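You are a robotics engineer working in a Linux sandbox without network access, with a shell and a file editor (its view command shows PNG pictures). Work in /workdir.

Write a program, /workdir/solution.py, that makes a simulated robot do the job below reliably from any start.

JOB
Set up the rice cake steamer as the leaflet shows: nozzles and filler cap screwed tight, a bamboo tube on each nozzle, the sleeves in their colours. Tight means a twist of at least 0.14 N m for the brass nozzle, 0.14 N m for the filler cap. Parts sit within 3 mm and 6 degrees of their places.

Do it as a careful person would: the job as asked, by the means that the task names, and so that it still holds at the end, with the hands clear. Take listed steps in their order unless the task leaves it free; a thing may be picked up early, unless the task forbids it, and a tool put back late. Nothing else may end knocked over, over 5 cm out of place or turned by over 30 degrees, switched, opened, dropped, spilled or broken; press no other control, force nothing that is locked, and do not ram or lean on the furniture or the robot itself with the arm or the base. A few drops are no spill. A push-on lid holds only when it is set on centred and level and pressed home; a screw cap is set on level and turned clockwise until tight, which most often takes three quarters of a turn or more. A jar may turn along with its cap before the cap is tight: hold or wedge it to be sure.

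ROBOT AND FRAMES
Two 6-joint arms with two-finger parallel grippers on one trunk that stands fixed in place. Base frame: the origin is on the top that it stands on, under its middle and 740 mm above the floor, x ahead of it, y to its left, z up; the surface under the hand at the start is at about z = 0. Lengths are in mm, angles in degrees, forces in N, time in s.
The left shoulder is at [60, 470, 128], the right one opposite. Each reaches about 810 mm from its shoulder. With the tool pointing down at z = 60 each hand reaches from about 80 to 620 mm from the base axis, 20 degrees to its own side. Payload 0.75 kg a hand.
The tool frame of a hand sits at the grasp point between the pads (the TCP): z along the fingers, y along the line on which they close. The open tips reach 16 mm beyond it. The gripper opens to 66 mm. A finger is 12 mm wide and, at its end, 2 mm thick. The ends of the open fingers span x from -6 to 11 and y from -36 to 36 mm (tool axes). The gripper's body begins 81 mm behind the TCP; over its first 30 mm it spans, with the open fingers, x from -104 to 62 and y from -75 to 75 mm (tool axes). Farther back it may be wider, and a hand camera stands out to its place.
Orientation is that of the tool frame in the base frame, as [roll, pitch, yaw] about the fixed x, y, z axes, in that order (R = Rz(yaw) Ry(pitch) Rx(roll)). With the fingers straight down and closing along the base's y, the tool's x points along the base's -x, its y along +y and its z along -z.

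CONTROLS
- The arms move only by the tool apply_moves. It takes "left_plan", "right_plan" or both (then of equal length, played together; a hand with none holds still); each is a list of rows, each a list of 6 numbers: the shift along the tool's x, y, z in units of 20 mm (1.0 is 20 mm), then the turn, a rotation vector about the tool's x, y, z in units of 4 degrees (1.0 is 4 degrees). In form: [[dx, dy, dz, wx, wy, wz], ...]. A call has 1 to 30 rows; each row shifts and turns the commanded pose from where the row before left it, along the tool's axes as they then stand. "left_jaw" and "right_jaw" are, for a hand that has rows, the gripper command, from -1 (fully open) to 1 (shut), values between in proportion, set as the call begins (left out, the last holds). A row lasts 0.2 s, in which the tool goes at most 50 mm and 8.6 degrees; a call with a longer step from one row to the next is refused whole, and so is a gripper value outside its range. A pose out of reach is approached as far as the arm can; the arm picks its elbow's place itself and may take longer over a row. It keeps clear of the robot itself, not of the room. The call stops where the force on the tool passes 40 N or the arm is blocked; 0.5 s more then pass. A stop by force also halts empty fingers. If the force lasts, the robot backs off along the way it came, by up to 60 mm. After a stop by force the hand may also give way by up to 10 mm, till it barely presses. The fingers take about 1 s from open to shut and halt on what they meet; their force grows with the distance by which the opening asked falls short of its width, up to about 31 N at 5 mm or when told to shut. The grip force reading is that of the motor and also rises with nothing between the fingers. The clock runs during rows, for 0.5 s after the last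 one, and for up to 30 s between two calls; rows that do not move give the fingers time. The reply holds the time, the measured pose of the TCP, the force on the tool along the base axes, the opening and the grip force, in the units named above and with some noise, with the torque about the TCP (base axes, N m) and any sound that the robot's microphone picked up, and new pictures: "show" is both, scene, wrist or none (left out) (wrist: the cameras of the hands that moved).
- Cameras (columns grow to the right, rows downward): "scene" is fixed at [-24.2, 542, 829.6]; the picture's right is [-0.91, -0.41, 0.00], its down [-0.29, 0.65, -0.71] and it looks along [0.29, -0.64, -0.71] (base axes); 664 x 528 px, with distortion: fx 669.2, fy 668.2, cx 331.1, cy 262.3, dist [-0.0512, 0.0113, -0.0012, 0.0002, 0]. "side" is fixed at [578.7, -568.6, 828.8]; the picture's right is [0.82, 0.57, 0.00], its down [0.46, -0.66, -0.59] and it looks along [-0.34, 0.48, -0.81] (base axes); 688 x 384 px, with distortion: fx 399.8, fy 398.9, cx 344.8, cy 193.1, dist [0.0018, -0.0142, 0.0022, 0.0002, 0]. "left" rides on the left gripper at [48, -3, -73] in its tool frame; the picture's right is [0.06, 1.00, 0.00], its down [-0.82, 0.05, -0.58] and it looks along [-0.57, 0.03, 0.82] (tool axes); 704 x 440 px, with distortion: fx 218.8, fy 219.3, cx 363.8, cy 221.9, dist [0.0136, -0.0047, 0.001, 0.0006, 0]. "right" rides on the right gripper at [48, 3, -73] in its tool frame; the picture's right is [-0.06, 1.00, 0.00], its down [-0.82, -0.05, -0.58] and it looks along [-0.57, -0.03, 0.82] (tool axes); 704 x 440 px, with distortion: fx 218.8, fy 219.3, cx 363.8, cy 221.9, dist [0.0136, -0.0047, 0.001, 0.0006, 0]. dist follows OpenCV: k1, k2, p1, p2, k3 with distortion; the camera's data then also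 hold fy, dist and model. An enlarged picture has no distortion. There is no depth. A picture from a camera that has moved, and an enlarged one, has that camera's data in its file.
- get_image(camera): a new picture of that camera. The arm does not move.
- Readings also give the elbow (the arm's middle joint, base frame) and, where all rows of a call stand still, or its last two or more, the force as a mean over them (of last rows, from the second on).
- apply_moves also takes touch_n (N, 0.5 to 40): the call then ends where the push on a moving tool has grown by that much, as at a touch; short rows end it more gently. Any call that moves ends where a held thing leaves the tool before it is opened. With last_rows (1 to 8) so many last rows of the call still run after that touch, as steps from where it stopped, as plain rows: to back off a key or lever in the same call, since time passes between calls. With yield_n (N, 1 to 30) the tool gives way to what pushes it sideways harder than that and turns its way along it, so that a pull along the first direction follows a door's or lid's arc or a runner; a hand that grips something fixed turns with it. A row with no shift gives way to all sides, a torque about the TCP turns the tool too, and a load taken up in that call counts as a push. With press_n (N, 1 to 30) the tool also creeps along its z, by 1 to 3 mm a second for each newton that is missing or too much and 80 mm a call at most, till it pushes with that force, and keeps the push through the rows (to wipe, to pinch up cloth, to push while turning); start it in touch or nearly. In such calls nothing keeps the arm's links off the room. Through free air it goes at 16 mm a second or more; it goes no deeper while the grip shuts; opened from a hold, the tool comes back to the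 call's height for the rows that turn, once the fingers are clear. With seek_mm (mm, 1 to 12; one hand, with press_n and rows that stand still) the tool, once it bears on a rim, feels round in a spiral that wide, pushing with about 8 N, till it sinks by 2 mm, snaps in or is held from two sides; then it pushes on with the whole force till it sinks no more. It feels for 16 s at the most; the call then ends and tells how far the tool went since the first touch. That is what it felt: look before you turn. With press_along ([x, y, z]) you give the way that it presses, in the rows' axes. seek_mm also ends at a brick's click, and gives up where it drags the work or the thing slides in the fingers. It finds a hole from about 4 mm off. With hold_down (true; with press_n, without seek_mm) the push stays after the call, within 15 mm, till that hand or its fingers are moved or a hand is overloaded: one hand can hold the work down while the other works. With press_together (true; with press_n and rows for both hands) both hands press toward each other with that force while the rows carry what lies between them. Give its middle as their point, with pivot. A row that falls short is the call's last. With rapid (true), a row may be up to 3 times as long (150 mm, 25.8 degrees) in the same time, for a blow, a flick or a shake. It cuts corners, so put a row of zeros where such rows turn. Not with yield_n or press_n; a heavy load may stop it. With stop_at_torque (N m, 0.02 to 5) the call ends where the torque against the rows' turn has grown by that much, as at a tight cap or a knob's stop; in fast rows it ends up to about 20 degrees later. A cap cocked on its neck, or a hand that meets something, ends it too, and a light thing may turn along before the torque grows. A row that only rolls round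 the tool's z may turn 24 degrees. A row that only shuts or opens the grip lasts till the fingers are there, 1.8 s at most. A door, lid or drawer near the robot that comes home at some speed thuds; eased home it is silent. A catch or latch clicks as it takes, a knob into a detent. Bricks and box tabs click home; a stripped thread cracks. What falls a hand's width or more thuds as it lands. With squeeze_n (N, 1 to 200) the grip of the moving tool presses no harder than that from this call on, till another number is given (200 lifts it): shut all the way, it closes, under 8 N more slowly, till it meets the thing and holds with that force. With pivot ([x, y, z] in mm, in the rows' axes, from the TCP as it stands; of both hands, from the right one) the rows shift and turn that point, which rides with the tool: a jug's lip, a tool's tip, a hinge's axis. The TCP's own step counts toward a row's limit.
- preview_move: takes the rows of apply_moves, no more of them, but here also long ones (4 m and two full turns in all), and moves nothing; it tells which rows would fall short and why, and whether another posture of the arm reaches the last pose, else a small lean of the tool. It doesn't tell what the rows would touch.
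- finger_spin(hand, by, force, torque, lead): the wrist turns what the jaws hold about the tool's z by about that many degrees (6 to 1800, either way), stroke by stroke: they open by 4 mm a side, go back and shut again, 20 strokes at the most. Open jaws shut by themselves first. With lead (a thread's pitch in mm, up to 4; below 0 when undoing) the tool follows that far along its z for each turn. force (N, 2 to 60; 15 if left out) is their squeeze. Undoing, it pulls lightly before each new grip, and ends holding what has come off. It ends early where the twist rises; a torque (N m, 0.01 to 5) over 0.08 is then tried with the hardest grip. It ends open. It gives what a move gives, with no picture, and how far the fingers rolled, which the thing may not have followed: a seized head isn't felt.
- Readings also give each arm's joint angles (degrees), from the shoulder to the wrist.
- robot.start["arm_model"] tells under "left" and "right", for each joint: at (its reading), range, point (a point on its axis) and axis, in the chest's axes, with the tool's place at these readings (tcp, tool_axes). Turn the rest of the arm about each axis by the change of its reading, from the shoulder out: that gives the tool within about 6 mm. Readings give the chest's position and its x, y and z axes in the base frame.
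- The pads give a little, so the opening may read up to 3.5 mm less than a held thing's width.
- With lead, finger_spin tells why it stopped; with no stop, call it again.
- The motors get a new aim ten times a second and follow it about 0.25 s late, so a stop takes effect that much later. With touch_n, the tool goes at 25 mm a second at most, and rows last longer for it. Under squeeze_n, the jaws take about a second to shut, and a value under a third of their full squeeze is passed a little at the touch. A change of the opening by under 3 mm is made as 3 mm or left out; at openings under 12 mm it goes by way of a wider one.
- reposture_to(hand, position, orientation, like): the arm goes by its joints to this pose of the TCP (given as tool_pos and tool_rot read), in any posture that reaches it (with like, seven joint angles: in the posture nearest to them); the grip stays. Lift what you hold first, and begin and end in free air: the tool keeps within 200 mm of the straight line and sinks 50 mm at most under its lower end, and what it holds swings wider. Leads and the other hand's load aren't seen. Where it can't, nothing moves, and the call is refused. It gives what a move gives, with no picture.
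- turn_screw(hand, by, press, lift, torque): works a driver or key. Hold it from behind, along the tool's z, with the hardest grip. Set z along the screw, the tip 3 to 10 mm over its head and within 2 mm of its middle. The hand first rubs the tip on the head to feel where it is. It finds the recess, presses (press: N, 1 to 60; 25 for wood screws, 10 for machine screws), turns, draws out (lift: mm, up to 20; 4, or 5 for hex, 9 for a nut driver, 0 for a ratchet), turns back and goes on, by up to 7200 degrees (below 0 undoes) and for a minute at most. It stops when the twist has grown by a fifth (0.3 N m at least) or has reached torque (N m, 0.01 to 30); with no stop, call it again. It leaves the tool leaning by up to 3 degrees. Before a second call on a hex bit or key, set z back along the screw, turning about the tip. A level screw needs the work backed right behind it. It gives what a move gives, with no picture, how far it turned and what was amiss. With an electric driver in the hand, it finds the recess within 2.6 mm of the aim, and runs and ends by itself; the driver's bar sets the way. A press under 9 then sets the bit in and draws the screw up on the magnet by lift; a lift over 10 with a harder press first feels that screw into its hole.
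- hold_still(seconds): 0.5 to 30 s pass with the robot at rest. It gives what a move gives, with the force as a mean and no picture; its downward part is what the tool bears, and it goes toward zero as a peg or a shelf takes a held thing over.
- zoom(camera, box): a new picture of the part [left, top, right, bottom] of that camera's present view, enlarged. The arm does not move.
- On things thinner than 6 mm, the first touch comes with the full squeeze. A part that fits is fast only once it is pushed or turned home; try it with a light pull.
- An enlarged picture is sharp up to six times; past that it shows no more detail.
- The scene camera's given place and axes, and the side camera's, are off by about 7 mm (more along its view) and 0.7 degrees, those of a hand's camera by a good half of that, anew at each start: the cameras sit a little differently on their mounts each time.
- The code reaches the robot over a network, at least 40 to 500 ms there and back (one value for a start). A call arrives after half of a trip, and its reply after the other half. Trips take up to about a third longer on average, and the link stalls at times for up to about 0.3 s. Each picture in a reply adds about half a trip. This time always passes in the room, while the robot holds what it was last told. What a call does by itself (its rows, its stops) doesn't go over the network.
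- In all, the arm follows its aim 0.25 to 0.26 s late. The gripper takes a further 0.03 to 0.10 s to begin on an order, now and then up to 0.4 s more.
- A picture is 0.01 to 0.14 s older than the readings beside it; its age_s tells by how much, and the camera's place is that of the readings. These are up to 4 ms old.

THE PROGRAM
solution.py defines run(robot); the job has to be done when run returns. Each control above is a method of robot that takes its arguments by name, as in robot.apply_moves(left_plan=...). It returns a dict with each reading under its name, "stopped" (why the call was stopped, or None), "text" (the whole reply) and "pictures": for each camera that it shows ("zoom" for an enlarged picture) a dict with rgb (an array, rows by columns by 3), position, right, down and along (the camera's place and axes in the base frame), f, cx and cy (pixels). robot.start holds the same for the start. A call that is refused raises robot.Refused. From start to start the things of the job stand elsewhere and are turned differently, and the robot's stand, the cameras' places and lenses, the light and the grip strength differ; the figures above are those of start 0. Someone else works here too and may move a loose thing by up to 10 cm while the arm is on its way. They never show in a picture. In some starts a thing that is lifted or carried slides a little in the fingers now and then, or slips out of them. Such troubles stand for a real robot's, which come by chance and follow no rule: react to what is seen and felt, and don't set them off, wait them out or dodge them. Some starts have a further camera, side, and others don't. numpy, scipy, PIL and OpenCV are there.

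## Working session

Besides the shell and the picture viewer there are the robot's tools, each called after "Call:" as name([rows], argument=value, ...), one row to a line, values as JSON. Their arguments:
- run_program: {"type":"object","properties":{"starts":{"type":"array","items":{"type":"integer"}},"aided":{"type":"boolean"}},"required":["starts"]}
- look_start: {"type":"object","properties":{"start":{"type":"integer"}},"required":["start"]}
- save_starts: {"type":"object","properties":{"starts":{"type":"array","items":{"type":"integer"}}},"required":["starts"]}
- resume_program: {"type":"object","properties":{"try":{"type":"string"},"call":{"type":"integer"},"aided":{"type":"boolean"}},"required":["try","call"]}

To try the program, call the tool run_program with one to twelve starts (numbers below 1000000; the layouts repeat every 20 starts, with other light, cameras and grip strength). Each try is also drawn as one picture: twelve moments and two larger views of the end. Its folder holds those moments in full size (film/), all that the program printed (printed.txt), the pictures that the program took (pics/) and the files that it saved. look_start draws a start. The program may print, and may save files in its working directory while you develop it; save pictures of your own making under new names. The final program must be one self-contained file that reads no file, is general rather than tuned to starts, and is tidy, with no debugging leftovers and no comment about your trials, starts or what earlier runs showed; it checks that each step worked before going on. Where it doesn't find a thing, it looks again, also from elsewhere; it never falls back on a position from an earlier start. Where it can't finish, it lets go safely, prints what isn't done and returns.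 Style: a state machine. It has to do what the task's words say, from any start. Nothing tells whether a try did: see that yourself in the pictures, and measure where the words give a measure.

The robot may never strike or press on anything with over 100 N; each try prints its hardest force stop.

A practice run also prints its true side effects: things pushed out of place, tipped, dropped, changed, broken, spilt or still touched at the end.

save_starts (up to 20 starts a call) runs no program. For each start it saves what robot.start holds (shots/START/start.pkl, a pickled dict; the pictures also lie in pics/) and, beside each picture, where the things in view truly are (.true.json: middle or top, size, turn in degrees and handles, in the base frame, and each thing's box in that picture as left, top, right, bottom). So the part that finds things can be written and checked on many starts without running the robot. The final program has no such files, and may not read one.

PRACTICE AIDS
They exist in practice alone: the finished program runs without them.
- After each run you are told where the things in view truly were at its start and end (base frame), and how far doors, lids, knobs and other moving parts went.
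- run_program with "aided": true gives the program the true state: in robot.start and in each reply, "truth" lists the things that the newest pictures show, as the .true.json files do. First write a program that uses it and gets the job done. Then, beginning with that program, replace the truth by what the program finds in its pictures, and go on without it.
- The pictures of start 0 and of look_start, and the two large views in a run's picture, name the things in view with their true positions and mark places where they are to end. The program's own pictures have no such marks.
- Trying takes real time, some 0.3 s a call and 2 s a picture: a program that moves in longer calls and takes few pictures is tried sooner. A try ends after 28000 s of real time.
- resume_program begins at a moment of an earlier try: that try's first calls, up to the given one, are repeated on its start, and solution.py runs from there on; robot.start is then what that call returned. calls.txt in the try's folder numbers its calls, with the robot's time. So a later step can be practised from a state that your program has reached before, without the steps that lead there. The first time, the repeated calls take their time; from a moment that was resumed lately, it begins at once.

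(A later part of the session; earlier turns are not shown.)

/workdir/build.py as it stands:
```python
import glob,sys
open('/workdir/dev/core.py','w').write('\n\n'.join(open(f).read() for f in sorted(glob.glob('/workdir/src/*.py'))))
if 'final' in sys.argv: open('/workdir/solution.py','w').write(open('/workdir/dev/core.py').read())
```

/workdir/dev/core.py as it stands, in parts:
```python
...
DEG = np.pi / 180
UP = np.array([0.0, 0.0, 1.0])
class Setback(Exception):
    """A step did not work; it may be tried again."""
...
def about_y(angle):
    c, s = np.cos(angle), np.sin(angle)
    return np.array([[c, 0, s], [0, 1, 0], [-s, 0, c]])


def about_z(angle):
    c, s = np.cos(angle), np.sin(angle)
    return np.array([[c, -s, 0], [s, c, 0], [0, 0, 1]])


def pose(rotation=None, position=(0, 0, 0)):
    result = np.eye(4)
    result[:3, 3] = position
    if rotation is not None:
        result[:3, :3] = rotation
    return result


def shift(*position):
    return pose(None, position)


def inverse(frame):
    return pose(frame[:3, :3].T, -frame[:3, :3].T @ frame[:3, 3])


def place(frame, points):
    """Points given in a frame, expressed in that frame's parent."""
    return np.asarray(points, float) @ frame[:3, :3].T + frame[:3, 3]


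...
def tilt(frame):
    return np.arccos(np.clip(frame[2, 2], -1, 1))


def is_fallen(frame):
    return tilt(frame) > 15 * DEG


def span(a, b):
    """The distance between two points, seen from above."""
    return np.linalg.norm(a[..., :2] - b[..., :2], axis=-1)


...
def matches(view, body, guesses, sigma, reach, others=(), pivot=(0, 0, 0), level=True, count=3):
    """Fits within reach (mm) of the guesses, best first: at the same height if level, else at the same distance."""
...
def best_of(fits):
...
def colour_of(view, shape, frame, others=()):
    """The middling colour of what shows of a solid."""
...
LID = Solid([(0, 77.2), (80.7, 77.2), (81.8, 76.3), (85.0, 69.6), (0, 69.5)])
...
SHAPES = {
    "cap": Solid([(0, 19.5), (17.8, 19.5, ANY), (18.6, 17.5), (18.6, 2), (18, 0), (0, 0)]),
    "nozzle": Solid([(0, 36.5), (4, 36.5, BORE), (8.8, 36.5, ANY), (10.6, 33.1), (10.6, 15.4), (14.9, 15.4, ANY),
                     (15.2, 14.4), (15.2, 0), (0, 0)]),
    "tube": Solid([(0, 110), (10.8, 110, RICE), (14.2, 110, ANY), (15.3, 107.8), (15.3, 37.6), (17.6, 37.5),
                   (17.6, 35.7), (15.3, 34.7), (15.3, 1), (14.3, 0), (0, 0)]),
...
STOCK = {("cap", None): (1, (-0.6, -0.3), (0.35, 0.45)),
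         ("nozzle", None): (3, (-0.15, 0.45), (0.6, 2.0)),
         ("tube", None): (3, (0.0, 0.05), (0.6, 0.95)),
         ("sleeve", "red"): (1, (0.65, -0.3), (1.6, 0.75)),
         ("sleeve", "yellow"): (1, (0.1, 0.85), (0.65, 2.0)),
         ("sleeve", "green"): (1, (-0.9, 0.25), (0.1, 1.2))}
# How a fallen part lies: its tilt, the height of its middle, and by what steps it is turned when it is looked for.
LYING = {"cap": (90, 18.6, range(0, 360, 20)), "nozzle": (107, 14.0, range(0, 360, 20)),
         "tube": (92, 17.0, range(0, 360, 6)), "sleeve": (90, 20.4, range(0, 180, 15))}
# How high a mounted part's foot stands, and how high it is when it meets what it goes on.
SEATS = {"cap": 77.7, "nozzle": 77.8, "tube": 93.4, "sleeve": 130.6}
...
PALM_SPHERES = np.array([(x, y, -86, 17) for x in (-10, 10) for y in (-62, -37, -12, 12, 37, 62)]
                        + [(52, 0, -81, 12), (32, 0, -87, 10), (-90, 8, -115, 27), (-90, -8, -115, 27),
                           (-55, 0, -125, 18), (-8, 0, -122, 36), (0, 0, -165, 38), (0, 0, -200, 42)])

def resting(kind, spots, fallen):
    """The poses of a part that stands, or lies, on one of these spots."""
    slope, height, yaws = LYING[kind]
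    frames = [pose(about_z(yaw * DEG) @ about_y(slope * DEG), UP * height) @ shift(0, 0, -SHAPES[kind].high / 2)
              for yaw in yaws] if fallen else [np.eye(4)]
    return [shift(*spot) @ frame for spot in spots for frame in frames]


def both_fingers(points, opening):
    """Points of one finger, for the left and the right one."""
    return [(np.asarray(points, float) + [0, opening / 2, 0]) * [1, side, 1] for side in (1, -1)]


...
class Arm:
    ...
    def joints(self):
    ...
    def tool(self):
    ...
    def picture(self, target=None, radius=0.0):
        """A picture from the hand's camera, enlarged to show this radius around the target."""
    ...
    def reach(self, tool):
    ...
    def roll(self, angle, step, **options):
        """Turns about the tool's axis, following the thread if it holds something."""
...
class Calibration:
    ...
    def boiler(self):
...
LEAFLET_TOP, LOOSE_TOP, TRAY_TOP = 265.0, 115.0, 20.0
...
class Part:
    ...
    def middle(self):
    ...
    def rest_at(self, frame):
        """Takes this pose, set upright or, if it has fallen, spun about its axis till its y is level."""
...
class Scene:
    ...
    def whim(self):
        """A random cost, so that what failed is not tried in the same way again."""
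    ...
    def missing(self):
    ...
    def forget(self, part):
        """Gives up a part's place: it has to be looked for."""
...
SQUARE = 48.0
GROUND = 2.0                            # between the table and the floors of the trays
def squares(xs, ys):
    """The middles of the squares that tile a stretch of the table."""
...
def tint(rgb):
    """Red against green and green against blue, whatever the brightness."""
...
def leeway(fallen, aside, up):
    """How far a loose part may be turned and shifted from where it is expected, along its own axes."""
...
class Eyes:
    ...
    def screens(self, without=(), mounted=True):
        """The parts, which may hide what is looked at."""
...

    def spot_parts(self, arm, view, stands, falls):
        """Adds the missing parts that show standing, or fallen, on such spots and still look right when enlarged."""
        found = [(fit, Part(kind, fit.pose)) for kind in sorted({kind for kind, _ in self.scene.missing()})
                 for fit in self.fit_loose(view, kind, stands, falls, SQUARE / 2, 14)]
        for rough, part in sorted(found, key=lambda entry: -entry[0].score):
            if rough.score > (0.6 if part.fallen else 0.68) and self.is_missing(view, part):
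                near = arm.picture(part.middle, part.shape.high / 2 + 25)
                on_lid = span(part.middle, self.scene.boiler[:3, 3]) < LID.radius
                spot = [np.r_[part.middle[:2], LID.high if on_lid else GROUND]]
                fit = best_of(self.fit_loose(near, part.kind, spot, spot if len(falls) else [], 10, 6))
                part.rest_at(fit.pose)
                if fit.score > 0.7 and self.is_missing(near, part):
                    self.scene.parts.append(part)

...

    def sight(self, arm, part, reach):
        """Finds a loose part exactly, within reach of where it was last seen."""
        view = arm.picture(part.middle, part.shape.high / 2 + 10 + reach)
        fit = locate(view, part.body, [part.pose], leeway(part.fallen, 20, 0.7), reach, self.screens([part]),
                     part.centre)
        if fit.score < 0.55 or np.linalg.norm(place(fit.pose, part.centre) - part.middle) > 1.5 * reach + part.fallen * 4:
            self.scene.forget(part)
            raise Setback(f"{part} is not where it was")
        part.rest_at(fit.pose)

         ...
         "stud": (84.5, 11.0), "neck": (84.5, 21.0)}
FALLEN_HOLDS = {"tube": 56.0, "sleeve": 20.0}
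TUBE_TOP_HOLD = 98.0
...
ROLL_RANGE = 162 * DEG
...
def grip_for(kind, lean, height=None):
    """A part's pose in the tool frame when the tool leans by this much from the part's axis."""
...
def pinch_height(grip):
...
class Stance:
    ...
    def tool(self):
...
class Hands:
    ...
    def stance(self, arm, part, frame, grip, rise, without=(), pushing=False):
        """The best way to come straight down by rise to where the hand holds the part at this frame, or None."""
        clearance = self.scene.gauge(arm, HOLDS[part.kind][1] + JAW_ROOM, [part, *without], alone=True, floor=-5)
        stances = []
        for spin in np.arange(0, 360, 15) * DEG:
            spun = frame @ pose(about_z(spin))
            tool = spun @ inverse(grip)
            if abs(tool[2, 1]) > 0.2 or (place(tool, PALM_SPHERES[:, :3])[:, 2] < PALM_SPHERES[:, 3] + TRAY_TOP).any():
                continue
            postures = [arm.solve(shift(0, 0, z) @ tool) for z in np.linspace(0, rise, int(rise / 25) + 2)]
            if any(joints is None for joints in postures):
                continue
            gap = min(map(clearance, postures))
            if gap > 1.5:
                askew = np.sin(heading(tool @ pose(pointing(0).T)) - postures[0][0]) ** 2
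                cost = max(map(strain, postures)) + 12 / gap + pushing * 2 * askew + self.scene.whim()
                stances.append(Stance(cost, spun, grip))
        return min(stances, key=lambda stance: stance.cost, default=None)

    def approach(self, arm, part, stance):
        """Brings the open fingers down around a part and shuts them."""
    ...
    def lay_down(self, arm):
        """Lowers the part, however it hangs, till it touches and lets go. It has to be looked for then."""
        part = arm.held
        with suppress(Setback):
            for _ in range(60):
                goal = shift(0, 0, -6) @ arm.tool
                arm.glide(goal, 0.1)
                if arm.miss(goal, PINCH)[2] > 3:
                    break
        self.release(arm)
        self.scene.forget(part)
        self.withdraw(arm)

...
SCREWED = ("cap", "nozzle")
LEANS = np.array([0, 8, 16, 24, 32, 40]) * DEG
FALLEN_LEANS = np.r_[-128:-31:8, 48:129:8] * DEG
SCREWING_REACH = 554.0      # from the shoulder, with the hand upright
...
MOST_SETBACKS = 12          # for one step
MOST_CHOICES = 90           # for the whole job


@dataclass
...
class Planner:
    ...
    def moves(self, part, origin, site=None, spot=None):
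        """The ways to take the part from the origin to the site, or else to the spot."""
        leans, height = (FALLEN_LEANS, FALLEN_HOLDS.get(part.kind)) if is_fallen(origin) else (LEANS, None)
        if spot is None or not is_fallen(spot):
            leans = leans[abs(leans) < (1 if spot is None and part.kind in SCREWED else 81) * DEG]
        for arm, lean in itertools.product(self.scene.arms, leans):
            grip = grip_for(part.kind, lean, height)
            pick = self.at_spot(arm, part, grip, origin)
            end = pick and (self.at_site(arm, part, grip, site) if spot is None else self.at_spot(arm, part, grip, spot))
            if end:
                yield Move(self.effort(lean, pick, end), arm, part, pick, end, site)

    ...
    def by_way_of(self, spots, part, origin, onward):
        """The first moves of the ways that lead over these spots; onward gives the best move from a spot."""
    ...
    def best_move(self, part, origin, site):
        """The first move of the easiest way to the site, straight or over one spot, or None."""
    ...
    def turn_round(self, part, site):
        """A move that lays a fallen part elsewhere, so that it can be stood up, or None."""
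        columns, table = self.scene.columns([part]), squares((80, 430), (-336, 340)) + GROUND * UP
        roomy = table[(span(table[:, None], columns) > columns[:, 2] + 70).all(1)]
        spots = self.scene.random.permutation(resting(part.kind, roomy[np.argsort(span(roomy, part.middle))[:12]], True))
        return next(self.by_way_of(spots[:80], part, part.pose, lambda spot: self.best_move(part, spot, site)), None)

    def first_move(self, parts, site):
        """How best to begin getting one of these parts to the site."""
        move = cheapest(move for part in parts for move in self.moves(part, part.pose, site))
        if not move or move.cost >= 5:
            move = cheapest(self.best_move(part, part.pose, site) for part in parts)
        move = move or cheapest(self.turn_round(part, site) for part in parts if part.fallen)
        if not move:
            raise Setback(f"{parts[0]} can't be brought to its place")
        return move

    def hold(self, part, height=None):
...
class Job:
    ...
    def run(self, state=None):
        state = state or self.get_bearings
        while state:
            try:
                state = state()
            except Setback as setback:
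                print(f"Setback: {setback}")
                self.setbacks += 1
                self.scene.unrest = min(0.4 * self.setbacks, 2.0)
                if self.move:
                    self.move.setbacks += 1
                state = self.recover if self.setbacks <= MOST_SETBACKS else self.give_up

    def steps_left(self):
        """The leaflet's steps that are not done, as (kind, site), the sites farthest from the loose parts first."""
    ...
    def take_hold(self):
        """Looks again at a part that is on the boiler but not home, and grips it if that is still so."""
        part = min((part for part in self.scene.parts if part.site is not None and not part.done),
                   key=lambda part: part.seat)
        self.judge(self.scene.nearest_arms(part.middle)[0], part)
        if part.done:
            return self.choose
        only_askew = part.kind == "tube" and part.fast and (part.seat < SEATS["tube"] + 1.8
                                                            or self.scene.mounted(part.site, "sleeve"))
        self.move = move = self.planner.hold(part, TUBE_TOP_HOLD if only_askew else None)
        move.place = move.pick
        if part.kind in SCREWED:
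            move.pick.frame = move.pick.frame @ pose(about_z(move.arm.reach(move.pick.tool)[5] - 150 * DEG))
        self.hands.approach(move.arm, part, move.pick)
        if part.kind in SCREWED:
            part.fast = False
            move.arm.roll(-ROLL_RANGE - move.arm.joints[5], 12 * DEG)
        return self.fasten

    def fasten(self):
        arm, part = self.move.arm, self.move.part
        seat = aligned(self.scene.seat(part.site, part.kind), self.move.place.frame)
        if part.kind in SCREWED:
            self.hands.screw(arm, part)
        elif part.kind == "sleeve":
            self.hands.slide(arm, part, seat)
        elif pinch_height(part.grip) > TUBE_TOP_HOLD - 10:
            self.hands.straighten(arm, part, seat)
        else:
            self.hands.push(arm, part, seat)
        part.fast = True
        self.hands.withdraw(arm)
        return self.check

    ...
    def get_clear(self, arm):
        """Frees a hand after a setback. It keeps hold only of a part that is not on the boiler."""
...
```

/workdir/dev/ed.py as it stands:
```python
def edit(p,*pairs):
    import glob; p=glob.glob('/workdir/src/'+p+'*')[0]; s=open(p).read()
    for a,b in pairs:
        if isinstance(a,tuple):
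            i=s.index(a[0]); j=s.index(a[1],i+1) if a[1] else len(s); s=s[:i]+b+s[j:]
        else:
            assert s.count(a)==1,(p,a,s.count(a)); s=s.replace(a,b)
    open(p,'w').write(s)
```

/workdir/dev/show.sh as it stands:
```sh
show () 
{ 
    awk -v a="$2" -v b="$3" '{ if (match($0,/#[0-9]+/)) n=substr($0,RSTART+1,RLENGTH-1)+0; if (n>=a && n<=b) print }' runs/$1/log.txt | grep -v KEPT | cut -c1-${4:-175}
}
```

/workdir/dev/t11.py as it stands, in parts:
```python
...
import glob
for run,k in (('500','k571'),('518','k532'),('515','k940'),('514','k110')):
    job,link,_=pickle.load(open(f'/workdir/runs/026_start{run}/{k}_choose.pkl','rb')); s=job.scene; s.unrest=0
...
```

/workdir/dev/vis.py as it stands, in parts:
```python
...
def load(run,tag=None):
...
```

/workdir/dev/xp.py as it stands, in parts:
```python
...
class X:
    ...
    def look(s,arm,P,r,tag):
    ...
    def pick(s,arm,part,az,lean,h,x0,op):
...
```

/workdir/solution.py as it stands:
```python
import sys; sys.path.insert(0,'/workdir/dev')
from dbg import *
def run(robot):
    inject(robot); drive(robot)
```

```bash
cd /workdir && . dev/show.sh; show 026_start515 868 940 150 | grep -v "^ *fit" | head -40;  show 026_start515 925 940 190 | grep "fit" | tail -12; cd dev; python3 - <<'E'
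from dbg import *
job,link,_=pickle.load(open(f'/workdir/runs/026_start515/k940_choose.pkl','rb')); s=job.scene
for p in s.parts: print(p,p.site,p.middle.round(),tilt(p.pose)/DEG)
print(s.boiler.round(2))
E
```

```text
  > spot_parts #868 t2247 left
  travel l [255.7 398.2 311.2] F[ 6. -2.  8.] tw0.01 o65.7 [-20. -27.  98.   0. 109.  -0.]
  travel r [  44.4 -192.7  325.8] F[-0. -8. -9.] tw-0.02 o66.0 [ 86. -12.  82.  11. 113.  90.]
  > spot_parts #871 t2263 right
  travel r [ 257.2 -396.   309.6] F[6. 3. 8.] tw0.00 o66.0 [ 20. -27.  98.   0. 109.   0.]
  travel l [144.9 106.3 286.7] F[-3.  8. -5.] tw0.03 o65.7 [-67.  -2.  81. -18.  95.  70.]
  > spot_parts #875 t2280 left
  SETBACK not to be seen: the tube #875 t2280
> recover #875 t2280
 > withdraw #875 t2280 left
 > withdraw #875 t2280 right
> choose #875 t2280
> find_parts #875 t2280
 > search #875 t2280
  travel l [257.1 396.6 310.2] F[ 4. -3.  5.] tw-0.00 o65.7 [-20. -27.  98.   0. 109.  -0.]
  travel r [ 311.1 -223.2  343.3] F[-5. -4. -6.] tw0.03 o66.0 [ 35.  -6.  74.  17. 102. -49.]
  > spot_parts #878 t2297 right
  travel r [ 260.3 -396.6  310.8] F[6. 2. 6.] tw0.01 o66.0 [ 20. -27.  98.   0. 109.   0.]
  travel l [202.8  33.9 341.5] F[ -3.  12. -10.] tw-0.01 o65.7 [-76.  15.  47.  10. 102. -23.]
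  > spot_parts #881 t2312 left
  travel l [256.7 397.8 306.3] F[ 5. -3.  6.] tw0.06 o65.7 [-20. -27.  98.   0. 109.  -0.]
  travel r [157.2 -70.  342. ] F[ -0. -16. -12.] tw0.06 o66.0 [ 86.  15.  47. -22. 117.  77.]
  > spot_parts #884 t2327 right
  travel r [ 257.1 -400.7  309. ] F[5. 2. 8.] tw-0.01 o66.0 [ 20. -27.  98.   0. 109.   0.]
  travel l [219.2 149.9 287.5] F[-3.  7. -7.] tw0.00 o65.7 [-58. -10.  90. -10.  85.  36.]
  > spot_parts #887 t2342 left
  travel l [257.5 395.3 310. ] F[ 6. -2.  5.] tw-0.04 o65.7 [-20. -27.  98.   0. 109.  -0.]
  travel r [ 223.  -343.9  291.8] F[4. 1. 5.] tw-0.03 o66.0 [ 19. -34. 109.  19. 100. -66.]
  > spot_parts #890 t2357 right
  travel r [ 257.4 -397.8  307.8] F[-4. -2. -8.] tw0.03 o66.0 [ 20. -27.  98.   0. 109.   0.]
  travel l [219.3 264.3 315.7] F[-4.  5. -7.] tw0.01 o65.7 [-50. -18.  89.  -3. 107.  43.]
  > spot_parts #893 t2372 left
  travel l [256.7 394.9 311.7] F[ 5. -2.  5.] tw-0.07 o65.7 [-20. -27.  98.   0. 109.  -0.]
  travel r [ 221.2 -377.2  328.7] F[-3. -3. -8.] tw0.07 o66.0 [ 39. -25.  93.  -8. 120. -54.]
  > spot_parts #897 t2388 right
  travel r [ 259.8 -397.   308.9] F[5. 2. 5.] tw-0.01 o66.0 [ 20. -27.  98.   0. 109.   0.]
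  travel l [329.4 189.7 317.7] F[-8.  9. -9.] tw-0.06 o65.7 [-48.   8.  61.   4. 110. -43.]
  > spot_parts #902 t2404 left
  travel l [-12.8 239.2 315.5] F[-1. -6.  6.] tw-0.03 o65.7 [-111.  -20.   92.    5.  109.  -60.]
  > spot_parts #908 t2423 left
   fit #936 0.50 n21 rot [ 0.2 -0.1 -0.2] d [-1.1  5.7  0.3] at [335.5 103.8  21.6] tilt 92.2 | brass nozzle [  4. -73.  77.] tilt 0
   fit #936 0.50 n50 rot [ -0.1   0.  -18. ] d [ 35.8 -29.    0.4] at [ 310.9 -266.8   21.4] tilt 92.1 | red rattan s [-28. -33.   5.] tilt 0
   fit #936 0.49 n40 rot [  0.1  -0.1 -79. ] d [137.2 -56.1  -0.4] at [ 386.8 -261.    20.4] tilt 91.9 | yellow ratta [-37. -21.   5.] tilt 0
   fit #936 0.48 n50 rot [ -0.   0. -24.] d [ 41.7 -29.    0. ] at [ 311.1 -266.5   21. ] tilt 92.0 | red rattan s [-28. -34.   5.] tilt 0
   fit #936 0.46 n20 rot [ 0.4 -0.3  5.9] d [10.3  4.7 -1. ] at [347.  103.3  20.9] tilt 92.5 | brass nozzle [ -3. -75.  78.] tilt 0
   fit #940 0.58 n44 rot [-2.4  2.8  3. ] d [-28.1 -18.9  -3. ] at [ 57.4 468.5  25. ] tilt 95.7 | soy sauce cr [254. 223. 151.] tilt 0
   fit #940 0.48 n58 rot [ 0.3  0.6 43.1] d [-34.5 -73.4   0.5] at [448.3 246.   20.3] tilt 91.4 | nozzle tray [-99. -64. -12.] tilt 0
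   fit #940 0.47 n59 rot [  0.4  -0.5 108.9] d [-112.   143.8    1.5] at [160.  400.8  21.3] tilt 91.4 | nozzle tray [ 136. -269.  -13.] tilt 0
   fit #940 0.47 n58 rot [ 0.1  0.3 49.1] d [-45.8 -76.3   0.7] at [441.5 246.8  21. ] tilt 91.7 | nozzle tray [-92. -64. -12.] tilt 0
   fit #940 0.46 n60 rot [-0.1 -0.7 12.5] d [-14.   22.5   0.9] at [338.8 256.1  20.5] tilt 91.3 | nozzle tray [-99. -64. -12.] tilt 0
   fit #940 0.45 n48 rot [  -0.    -0.1 -172.8] d [-227.2   31.7    0. ] at [394.1 251.2  20.9] tilt 92.0 | nozzle tray [-44. -69. -12.] tilt 0
   fit #940 0.45 n58 rot [ 0.1  0.3 12.2] d [26.9 22.9 -0.3] at [331.9 256.9  21.2] tilt 92.3 | nozzle tray [-92. -64. -12.] tilt 0
the green sleeve None [ 232. -273.   24.] 0.0
the red sleeve None [ 315. -250.   23.] 0.0
the tube 0 [325. -20. 148.] 0.35672929821668253
the tube 1 [362. -71. 149.] 0.26791786120172106
the cap 3 [262. -68.  86.] 0.8256233537512063
the nozzle 2 [ 322. -120.   95.] 0.3215953449570939
the yellow sleeve None [ 404. -250.   24.] 0.0
the nozzle 1 [362. -71.  95.] 0.46492810063675877
the nozzle 0 [325. -19.  95.] 0.3054810544064346
[[  1.     0.03   0.   310.04]
 [ -0.03   1.    -0.   -69.21]
 [ -0.     0.     1.    -0.72]
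 [  0.     0.     0.     1.  ]]
```

```bash
cd /workdir && ls runs/026_start515/k1???_*.pkl | tail -3; ls runs/026_start51[29]/k1???_*.pkl | tail -3; cd dev; K=$(ls ../runs/026_start515/k1???_choose.pkl | tail -1 | xargs basename | cut -d_ -f1); sed -i "s/('500','k571'),('518','k532'),('515','k940'),('514','k110')/('515','$K'),/" t11.py; python3 t11.py; grep -n "find_parts\|INJECT" ../runs/026_start514/log.txt | cut -c1-100; cd ..; . dev/show.sh; show 026_start514 76 110 190 | grep -v travel | awk '!/fit/ || $3>0.66' | tail -22
```

```text
runs/026_start515/k1151_choose.pkl
runs/026_start515/k1154_choose.pkl
runs/026_start515/k1154_recover.pkl
runs/026_start512/k1145_recover.pkl
runs/026_start512/k1191_choose.pkl
runs/026_start512/k1191_recover.pkl
515 the yellow sleeve [433. -89.  19.] axis [-0.77  0.64  0.  ] boiler [310. -70.] leaflet d 59 [-0.86 -0.03  0.5 ]
   left 20 -72:-7/210 -60:-14/210 -48:-23/210 -36:-44/180 -24:-51/180 24:-54/0 36:-56/345 48:-44/15 60:-23/15
   right 20 -144:-80/150 -132:-55/150 -120:-26/150 -108:5/150 -96:0/180 -84:-5/195 -72:-22/180 -60:-29/195 -48:-40/180 -36:-40/195 -24:-51/180 24:-54/0 36:-56/345 48:-45/0 60:-31/15 72:-27/15 84:-8/15 96:-19/0 108:-14/0 120:6/345 132:-3/330 144:-21/330
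101:> find_parts #34 t62
245:  INJECT the cap [366. 177.  84.] [([368.0, 176.0, 18.0], 15)]
257:> find_parts #75 t125
> recover #110 t171
 > withdraw #110 t171 left
 > withdraw #110 t171 right
> choose #110 t171
 SETBACK the cap can't be brought to its place #110 t171
> recover #110 t171
 > withdraw #110 t171 left
 > withdraw #110 t171 right
> choose #110 t171
 SETBACK the cap can't be brought to its place #110 t171
> recover #110 t171
 > withdraw #110 t171 left
 > withdraw #110 t171 right
> choose #110 t171
 SETBACK the cap can't be brought to its place #110 t171
> recover #110 t171
 > withdraw #110 t171 left
 > withdraw #110 t171 right
> choose #110 t171
 SETBACK the cap can't be brought to its place #110 t171
> give_up #110 t171
 > withdraw #110 t171 left
```

```bash
cd /workdir; . dev/show.sh; sed -n 257,2000p runs/026_start514/log.txt | grep -v "travel\|KEPT" | awk '!/fit/ || $3>0.6' | head -60 | cut -c1-170
```

```text
> find_parts #75 t125
 > search #75 t125
  > spot_parts #77 t128 left
   fit #77 0.77 n41 rot [-0.  0.  0.] d [  6.6 -12.9   0. ] at [368.6 179.1   2. ] tilt 0.0 | filler cap [-1. -3.  6.] tilt 15
   fit #77 0.70 n27 rot [ -0.6   1.  -60. ] d [ 10.1 -22.5   0.4] at [357.5 178.   21.4] tilt 91.1 | filler cap [ 1. -2. -3.] tilt 15
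   fit #77 0.66 n26 rot [ -0.1   0.3 -79.3] d [  8.1 -25.3  -0.6] at [356.6 181.6  20.1] tilt 90.3 | filler cap [ 2. -2. -2.] tilt 15
   fit #77 0.64 n28 rot [ -0.1   0.  -20.8] d [  6.6 -15.1  -0.1] at [358.4 173.   20.6] tilt 90.1 | filler cap [ 2. -3. -3.] tilt 15
   fit #77 0.61 n29 rot [ -1.1   3.1 160.1] d [ 11.7 -34.3   0.3] at [269.4  89.4  20.1] tilt 87.7 | steamer boil [ 14. -81.  25.] tilt 0
  > spot_parts #84 t137 left
   fit #84 0.80 n36 rot [-0. -0. -0.] d [  7.  -13.4   0. ] at [369.  178.6   2. ] tilt 0.0 | filler cap [-1. -3.  6.] tilt 15
   fit #84 0.66 n34 rot [0. 0. 0.] d [23.4  1.5 -0.2] at [193.4   1.5   1.8] tilt 0.0 | steamer boil [92. -3. 33.] tilt 0
   fit #84 0.61 n34 rot [-0. -0.  0.] d [ 15.5 -18.6   0.1] at [185.5 -18.6   2.1] tilt 0.0 | steamer boil [99. 18. 33.] tilt 0
   fit #84 0.85 n24 rot [   2.    -0.4 -162.3] d [38.9 -8.   0.1] at [180.3  -3.9  20.2] tilt 88.6 | steamer boil [95.  3. 25.] tilt 0
   fit #84 0.84 n24 rot [ -2.   -0.3 157.8] d [-46.8  -7.2  -0.6] at [199.8  -4.6  20.5] tilt 91.4 | steamer boil [95.  3. 25.] tilt 0
   fit #84 0.74 n23 rot [  0.7  -1.1 -61.1] d [ 10.  -23.7   0.3] at [357.4 177.1  20.4] tilt 88.7 | filler cap [ 1. -1. -3.] tilt 15
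   fit #84 0.68 n33 rot [-0.3 -0.8 37.9] d [  2.5 -20.9   0.3] at [376.5 176.7  21.1] tilt 90.8 | filler cap [ 1. -1. -3.] tilt 15
   fit #84 0.67 n35 rot [  7.    0.  179.8] d [48.2  0.2 -0.7] at [141.  192.2  21.4] tilt 94.5 | brass nozzle [78. 15.  1.] tilt 0
   fit #84 0.64 n33 rot [-0.4  0.4 61.6] d [-27.4  13.6  -0.8] at [340.9 141.6  19.9] tilt 90.5 | filler cap [26. 25. -2.] tilt 15
   fit #84 0.64 n32 rot [   0.3   -0.  -122.3] d [34.9 -9.3 -0.7] at [178.9  -9.   19.8] tilt 89.8 | steamer boil [97.  5. 25.] tilt 0
   fit #84 0.63 n32 rot [-1.1 -1.4 78.5] d [-16.5 -20.    0.1] at [219.3 -10.9  21.2] tilt 91.6 | steamer boil [75. 10. 24.] tilt 0
   fit #84 0.62 n33 rot [  0.2   0.  120.3] d [-47.5  -5.5   0.5] at [196.3  -5.8  21. ] tilt 89.8 | steamer boil [98.  2. 24.] tilt 0
   fit #85 0.67 n121 rot [  0.6  -1.6 -41.1] d [  2.5 -13.3   0. ] at [180.5 -10.9  20. ] tilt 88.3 | steamer boil [95. 10. 25.] tilt 0
   fit #85 0.61 n90 rot [-0.6 -1.5 39. ] d [ -2.1 -12.7  -0. ] at [200.  -11.   21.1] tilt 91.6 | steamer boil [95. 10. 24.] tilt 0
   fit #86 0.68 n121 rot [  0.6  -1.5 -41.1] d [  2.4 -13.4   0.8] at [180.5 -11.   20.8] tilt 88.4 | steamer boil [95. 10. 24.] tilt 0
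   fit #86 0.61 n88 rot [-0.6 -1.5 38.8] d [ -2.1 -12.5   1.7] at [200.  -10.9  22.8] tilt 91.6 | steamer boil [95. 10. 22.] tilt 0
   fit #92 0.63 n121 rot [ 0.  -2.2 -1.7] d [ 2.2  0.9 -0.4] at [180.6  -4.6  19.4] tilt 87.8 | steamer boil [95.  4. 25.] tilt 0
   fit #94 0.66 n121 rot [  0.8  -1.4 -61.1] d [  8.  -17.3   0.3] at [180.5 -11.1  20.4] tilt 88.4 | steamer boil [95. 10. 24.] tilt 0
  > spot_parts #96 t149 left
   fit #96 0.83 n43 rot [-0. -0.  0.] d [  6.1 -12.4   0. ] at [368.1 179.6   2. ] tilt 0.0 | filler cap [-0. -4.  6.] tilt 15
   fit #96 0.69 n23 rot [ -0.8  -0.3 139.1] d [47.5 28.7  0.8] at [382.6 -25.3  21.1] tilt 89.3 | steamer boil [-107.   24.   24.] tilt 0
   fit #96 0.66 n32 rot [   0.9   -0.3 -138.7] d [-35.8  27.7  -0. ] at [401.1 -26.1  20.8] tilt 90.7 | steamer boil [-106.   25.   24.] tilt 0
   fit #96 0.63 n37 rot [-1.4  1.2 64.5] d [-30.7  13.3  -0.2] at [338.5 141.2  21. ] tilt 91.8 | filler cap [29. 25. -3.] tilt 15
  > spot_parts #102 t160 right
   fit #102 0.74 n27 rot [-0. -0.  0.] d [  5.4 -13.6   0.1] at [367.4 178.4   2.1] tilt 0.0 | filler cap [ 1. -2.  6.] tilt 15
   fit #102 0.64 n42 rot [0. 0. 0.] d [-18.7  23.9  -0.1] at [199.3  23.9   1.9] tilt 0.0 | steamer boil [ 86. -25.  33.] tilt 0
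   fit #102 0.62 n43 rot [ 0.  0. -0.] d [-18.8  14.5  -0.1] at [199.2  14.5   1.9] tilt 0.0 | steamer boil [ 86. -16.  33.] tilt 0
   fit #102 0.62 n28 rot [-0.  0.  0.] d [  2.4 -17.3  -0. ] at [ 412.4 -209.3    2. ] tilt 0.0 | yellow ratta [-17.   9.  12.] tilt 0
   fit #102 0.61 n33 rot [0. 0. 0.] d [-19.8  -2.2  -0.1] at [ 294.2 -194.2    1.9] tilt 0.0 | red rattan s [11. -6. 12.] tilt 0
   fit #102 0.72 n24 rot [ -0.4   2.3 -60.3] d [  1.  -22.1   0.9] at [ 304.2 -201.1   22.3] tilt 92.2 | red rattan s [-8.  4.  2.] tilt 0
   fit #102 0.66 n25 rot [  0.7   0.3 139.5] d [35.6 28.8  0.4] at [178.6  22.7  21.2] tilt 90.6 | steamer boil [ 97. -24.  24.] tilt 0
   fit #102 0.66 n37 rot [  -2.5    0.9 -139.7] d [-46.3  29.7   0.3] at [198.7  23.5  20.2] tilt 88.0 | steamer boil [ 96. -24.  24.] tilt 0
   fit #102 0.65 n23 rot [ -0.    1.5 -77.8] d [  0.5 -25.7   0.5] at [ 306.6 -199.4   21.5] tilt 91.4 | red rattan s [-9.  5.  3.] tilt 0
   fit #102 0.64 n35 rot [   1.    -0.6 -158.4] d [-46.2  30.4   0.2] at [197.8  18.   21.1] tilt 90.8 | steamer boil [ 96. -22.  24.] tilt 0
   fit #102 0.63 n35 rot [ 0.2  0.1 21.3] d [ -5.4 -16.4   0.8] at [ 319.  -212.2   21.4] tilt 89.8 | red rattan s [-6.  6.  3.] tilt 0
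   fit #103 0.62 n71 rot [ 0.8 -0.4 -1.8] d [-3.  -4.  -2.4] at [359.  166.3  17.9] tilt 89.1 | filler cap [ 4.  1. -0.] tilt 15
  > spot_parts #109 t171 left
   fit #109 0.76 n35 rot [-0. -0. -0.] d [  6.9 -15.3   0.1] at [368.9 176.7   2.1] tilt 0.0 | filler cap [-1. -1.  6.] tilt 15
   fit #109 0.69 n28 rot [0. 0. 0.] d [ 20.2 -20.7   0. ] at [190.2 -20.7   2. ] tilt 0.0 | steamer boil [95. 20. 33.] tilt 0
   fit #109 0.63 n28 rot [ 0. -0. -0.] d [ 14.5 -20.7  -0.1] at [184.5 -20.7   1.9] tilt 0.0 | steamer boil [101.  20.  33.] tilt 0
   fit #109 0.86 n28 rot [   0.1   -0.1 -120.7] d [ 31.4 -33.8   0.4] at [177.1 -25.1  21. ] tilt 89.9 | steamer boil [98. 24. 24.] tilt 0
   fit #109 0.82 n20 rot [ -0.9  -0.3 138.8] d [-47.8 -23.9   0.2] at [197.1 -18.   21. ] tilt 90.7 | steamer boil [98. 17. 24.] tilt 0
   fit #109 0.76 n20 rot [-0.  -0.1 59. ] d [ 10.3 -32.8  -0.4] at [191.3 -20.2  20.2] tilt 90.1 | steamer boil [103.  22.  25.] tilt 0
   fit #109 0.74 n28 rot [ 0.   0.  20.8] d [ 10.3 -27.7   1.4] at [191.2 -27.8  22. ] tilt 90.0 | steamer boil [103.  24.  23.] tilt 0
   fit #109 0.72 n24 rot [  0.1  -0.3 -78.8] d [ 10.1 -25.3   0.1] at [358.5 181.4  20.6] tilt 89.7 | filler cap [ 0. -2. -3.] tilt 15
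   fit #109 0.72 n28 rot [ -0.   0. -61.] d [ 17.4 -26.8  -0.1] at [170.6 -29.5  20.5] tilt 90.0 | steamer boil [107.  22.  24.] tilt 0
   fit #109 0.71 n24 rot [  1.    0.3 -22.7] d [-24.9   6.4  -0.1] at [195.5 353.3  20.8] tilt 91.0 | brass nozzle [ 82. -62.   1.] tilt 0
   fit #109 0.71 n25 rot [ -0.1  -0.  -20.1] d [-6.2  7.2  0.1] at [213.3 354.   20.6] tilt 89.9 | brass nozzle [ 64. -62.   1.] tilt 0
   fit #109 0.71 n28 rot [  0.6   0.  -60.6] d [ 24.3 -25.7   0.8] at [179.5 -34.   21.2] tilt 89.4 | steamer boil [101.  25.  24.] tilt 0
   fit #109 0.68 n25 rot [ 1.  -0.2 39.2] d [16.2  7.2 -0.2] at [226.2 354.   20.8] tilt 91.0 | brass nozzle [ 51. -62.   1.] tilt 0
   fit #109 0.67 n28 rot [ -0.6   0.4 -81.3] d [ 22.9 -29.7  -0.5] at [172.8 -26.4  20.3] tilt 90.6 | steamer boil [103.  22.  25.] tilt 0
```

```bash
cd /workdir/dev && cat > e27.py <<'E'
from ed import edit
edit('30',(("# How a fallen part lies","# How high a mounted"),'''# The tilts, in degrees, at which a part comes to rest: standing, lying, and propped on something.
SLOPES = {"cap": (0, 90, 20, 45), "nozzle": (0, 107, 25, 70), "tube": (0, 92, 80, 104), "sleeve": (0, 90, 25, 55)}
'''),
(("def resting(","def both_fingers"),'''def resting(kind, spots, slope):
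    """The poses of a part that touches the ground at the height of one of these spots, tilted by so many degrees."""
    shape, tilted = SHAPES[kind], about_y(slope * DEG)
    height = ((shape.rz - [0, shape.high / 2]) @ [tilted[0, 2], -tilted[2, 2]]).max()
    yaws = range(0, 360, 6 if kind == "tube" else 18) if slope else [0]
    return [pose(about_z(yaw * DEG) @ tilted, spot + UP * height) @ shift(0, 0, -shape.high / 2)
            for spot in spots for yaw in yaws]


'''))
edit('60',
(("    def spot_parts(","    def sight(self"),'''    def spot_parts(self, arm, view, spots, likeliest):
        """Adds the missing parts that stand on the spots, or have fallen on the likeliest, after a closer look."""
        scene = self.scene
        tried = [spots, likeliest, likeliest[:12], likeliest[:12]][:4 if scene.unrest > 0.5 else 2]
        found = [(fit, Part(kind, fit.pose)) for kind in sorted({kind for kind, _ in scene.missing()})
                 for fit in self.fit_loose(view, kind, tried, SQUARE / 2, 14)]
        for rough, part in sorted(found, key=lambda entry: -entry[0].score):
            if rough.score > (0.6 if part.fallen else 0.68) and self.is_missing(view, part):
                near = arm.picture(part.middle, part.shape.high / 2 + 25)
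                on_lid = span(part.middle, scene.boiler[:3, 3]) < LID.radius
                spot = [np.r_[part.middle[:2], LID.high if on_lid else GROUND]]
                fits = self.fit_loose(near, part.kind, [spot] * (4 if len(likeliest) else 1), 12, 5, self.screens())
                fit = max(fits, key=lambda fit: fit.score - 0.04 * is_fallen(fit.pose), default=best_of([]))
                part.rest_at(fit.pose)
                if fit.score > 0.7 - 0.04 * scene.unrest and self.is_missing(near, part):
                    scene.parts.append(part)

    @staticmethod
    def fit_loose(view, kind, spots, reach, count, screens=()):
        """Fits of a part at each of its slopes; spots has a list for each."""
        part = Part(kind, None)
        return [fit for slope, where in zip(SLOPES[kind], spots)
                for fit in matches(view, part.body, resting(kind, where, slope), leeway(slope > 0, 10, 2), reach,
                                   screens, part.centre, count=count)]

    def is_missing(self, view, part):
        """Whether a part is by itself and coloured like a missing one. It is given that one's colour."""
        scene, columns = self.scene, self.scene.columns(self.scene.parts)
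        if (any(np.linalg.norm(other.middle - part.middle) < 28 for other in scene.parts)
                or ((span(part.middle, columns) < columns[:, 2] + 10) & (part.middle[2] < columns[:, 3])).any()):
            return False
        seen = tint(colour_of(view, part.shape, part.pose, self.screens()))
        for kind, colour in scene.missing():
            _, least, most = STOCK[kind, colour]
            if kind == part.kind and (seen > least).all() and (seen < most).all():
                part.colour = colour
                return True
        return False

'''))
edit('70',('FALLEN_HOLDS = {"tube": 56.0, "sleeve": 20.0}','FALLEN_HOLDS = {"cap": [10.0], "nozzle": [10.5], "tube": [56.0, 20.0, 92.0], "sleeve": [20.0]}'),
('''            if abs(tool[2, 1]) > 0.2 or (place(tool, PALM_SPHERES[:, :3])[:, 2] < PALM_SPHERES[:, 3] + TRAY_TOP).any():
''','''            banked = abs(tool[2, 1])
            if banked > 0.3 or (place(tool, PALM_SPHERES[:, :3])[:, 2] < PALM_SPHERES[:, 3] + TRAY_TOP).any():
'''),
("cost = max(map(strain, postures)) + 12 / gap + pushing * 2 * askew + self.scene.whim()","cost = max(map(strain, postures)) + 12 / gap + pushing * 2 * askew + 6 * banked + self.scene.whim()"))
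edit('80',("FALLEN_LEANS = np.r_[-128:-31:8, 48:129:8] * DEG","FALLEN_LEANS = np.arange(-128, 129, 8) * DEG"),
(("        leans, height = (FALLEN","            grip = grip_for(part.kind, lean, height)"),'''        leans, heights = (FALLEN_LEANS, FALLEN_HOLDS[part.kind]) if is_fallen(origin) else (LEANS, [None])
        if spot is None or not is_fallen(spot):
            leans, heights = leans[abs(leans) < (1 if spot is None and part.kind in SCREWED else 81) * DEG], heights[:1]
        for arm, lean, height in itertools.product(self.scene.arms, leans, heights):
'''),
(("        columns, table = self.scene.columns([part])","    def first_move"),'''        if not any(self.moves(part, part.pose, spot=part.pose)):
            return None
        columns, table = self.scene.columns([part]), squares((80, 430), (-336, 340)) + GROUND * UP
        roomy = table[(span(table[:, None], columns) > columns[:, 2] + 70).all(1)]
        spots = resting(part.kind, roomy[np.argsort(span(roomy, part.middle))[:12]], SLOPES[part.kind][1])
        return next(self.by_way_of(self.scene.random.permutation(spots)[:60], part, part.pose,
                                   lambda spot: self.best_move(part, spot, site)), None)

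'''),
('''        if not move:
            raise Setback(f"{parts[0]} can't''','''        if not move:
            for part in parts:
                self.scene.forget(part)
            raise Setback(f"{parts[0]} can't'''),
(('''        if part.kind in SCREWED:
            move.pick.frame''',"    def fasten"),'''        if part.kind in SCREWED:
            wrist = (150 if part.fast else -150) * DEG
            move.pick.frame = move.pick.frame @ pose(about_z(move.arm.reach(move.pick.tool)[5] - wrist))
        self.hands.approach(move.arm, part, move.pick)
        return self.loosen if part.kind in SCREWED and part.fast else self.fasten

    def loosen(self):
        """Undoes a part that got tight before it was home."""
        arm, self.move.part.fast = self.move.arm, False
        arm.roll(-ROLL_RANGE - arm.joints[5], 12 * DEG)
        return self.fasten

'''),
("            except Setback as setback:","            except TROUBLES as setback:"),
('''            with suppress(Setback):
                self.get_clear(arm)''','''            with suppress(*TROUBLES):
                self.get_clear(arm)'''),
('''            with suppress(Setback):
                if arm.held:
                    self.hands.lay_down''','''            with suppress(*TROUBLES):
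                if arm.held:
                    self.hands.lay_down'''),
('MOST_CHOICES = 90           # for the whole job\n','MOST_CHOICES = 90           # for the whole job\nTROUBLES = (Setback, ValueError, IndexError, cv2.error)     # the last three come of fits that have nothing to go by\n'))
E
python3 e27.py && cd .. && python3 build.py && cd dev && cat > t12.py <<'E'
from dbg import *
for run,k in (('500','k571'),('518','k532'),('515','k1154')):
    job,link,_=pickle.load(open(f'/workdir/runs/026_start{run}/{k}_choose.pkl','rb')); s=job.scene; s.unrest=0
    for p in list(s.parts):
        if not p.fallen: continue
        kind,site=job.steps_left()[0]; t=time.time()
        try: mv=job.planner.first_move([p],site); r='%s lean %.0f h %.0f bank %.2f %s cost %.1f'%(mv.arm.name,np.degrees(np.arctan2(inverse(mv.pick.grip)[0,2],-inverse(mv.pick.grip)[2,2])),pinch_height(mv.pick.grip),mv.pick.tool[2,1],'site' if mv.site is not None else 'spot %s tilt %.0f'%(mv.place.frame[:3,3].round(),tilt(mv.place.frame)/DEG),mv.cost)
        except Setback as e: r='FAIL'
        print(run,p,r,'t%.0f'%(time.time()-t))
for k in SLOPES: print(k,[place(resting(k,[np.zeros(3)],s)[0],UP*SHAPES[k].high/2).round(1) for s in SLOPES[k]])
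E
python3 t12.py; python3 t10.py 0 > /tmp/a0.txt & python3 t10.py 1 > /tmp/a1.txt; wait; cat /tmp/a?.txt | grep -c . ; cat /tmp/a?.txt | grep FAIL; cat /tmp/a?.txt | awk '{print $NF}' | sort | uniq -c
```

```text
500 the tube right lean -72 h 56 bank 0.26 site cost 10.3 t4
518 the tube right lean 80 h 20 bank 0.26 spot [ 159. -284.   21.] tilt 92 cost 19.4 t6
515 the yellow sleeve right lean -104 h 20 bank 0.26 spot [ 188. -208.   22.] tilt 90 cost 22.2 t8
cap [array([0. , 0. , 9.8]), array([ 0. ,  0. , 18.6]), array([ 0. ,  0. , 15.3]), array([ 0. ,  0. , 19.6])]
nozzle [array([ 0. ,  0. , 18.2]), array([ 0. ,  0. , 14.5]), array([ 0.,  0., 23.]), array([ 0. ,  0. , 20.5])]
tube [array([ 0.,  0., 55.]), array([ 0. ,  0. , 17.1]), array([ 0. ,  0. , 24.4]), array([ 0. ,  0. , 27.6])]
sleeve [array([ 0.,  0., 20.]), array([ 0. ,  0. , 20.4]), array([ 0. ,  0. , 26.1]), array([ 0. ,  0. , 27.3])]
52
     21 t0
     27 t1
      3 t2
      1 t3
```

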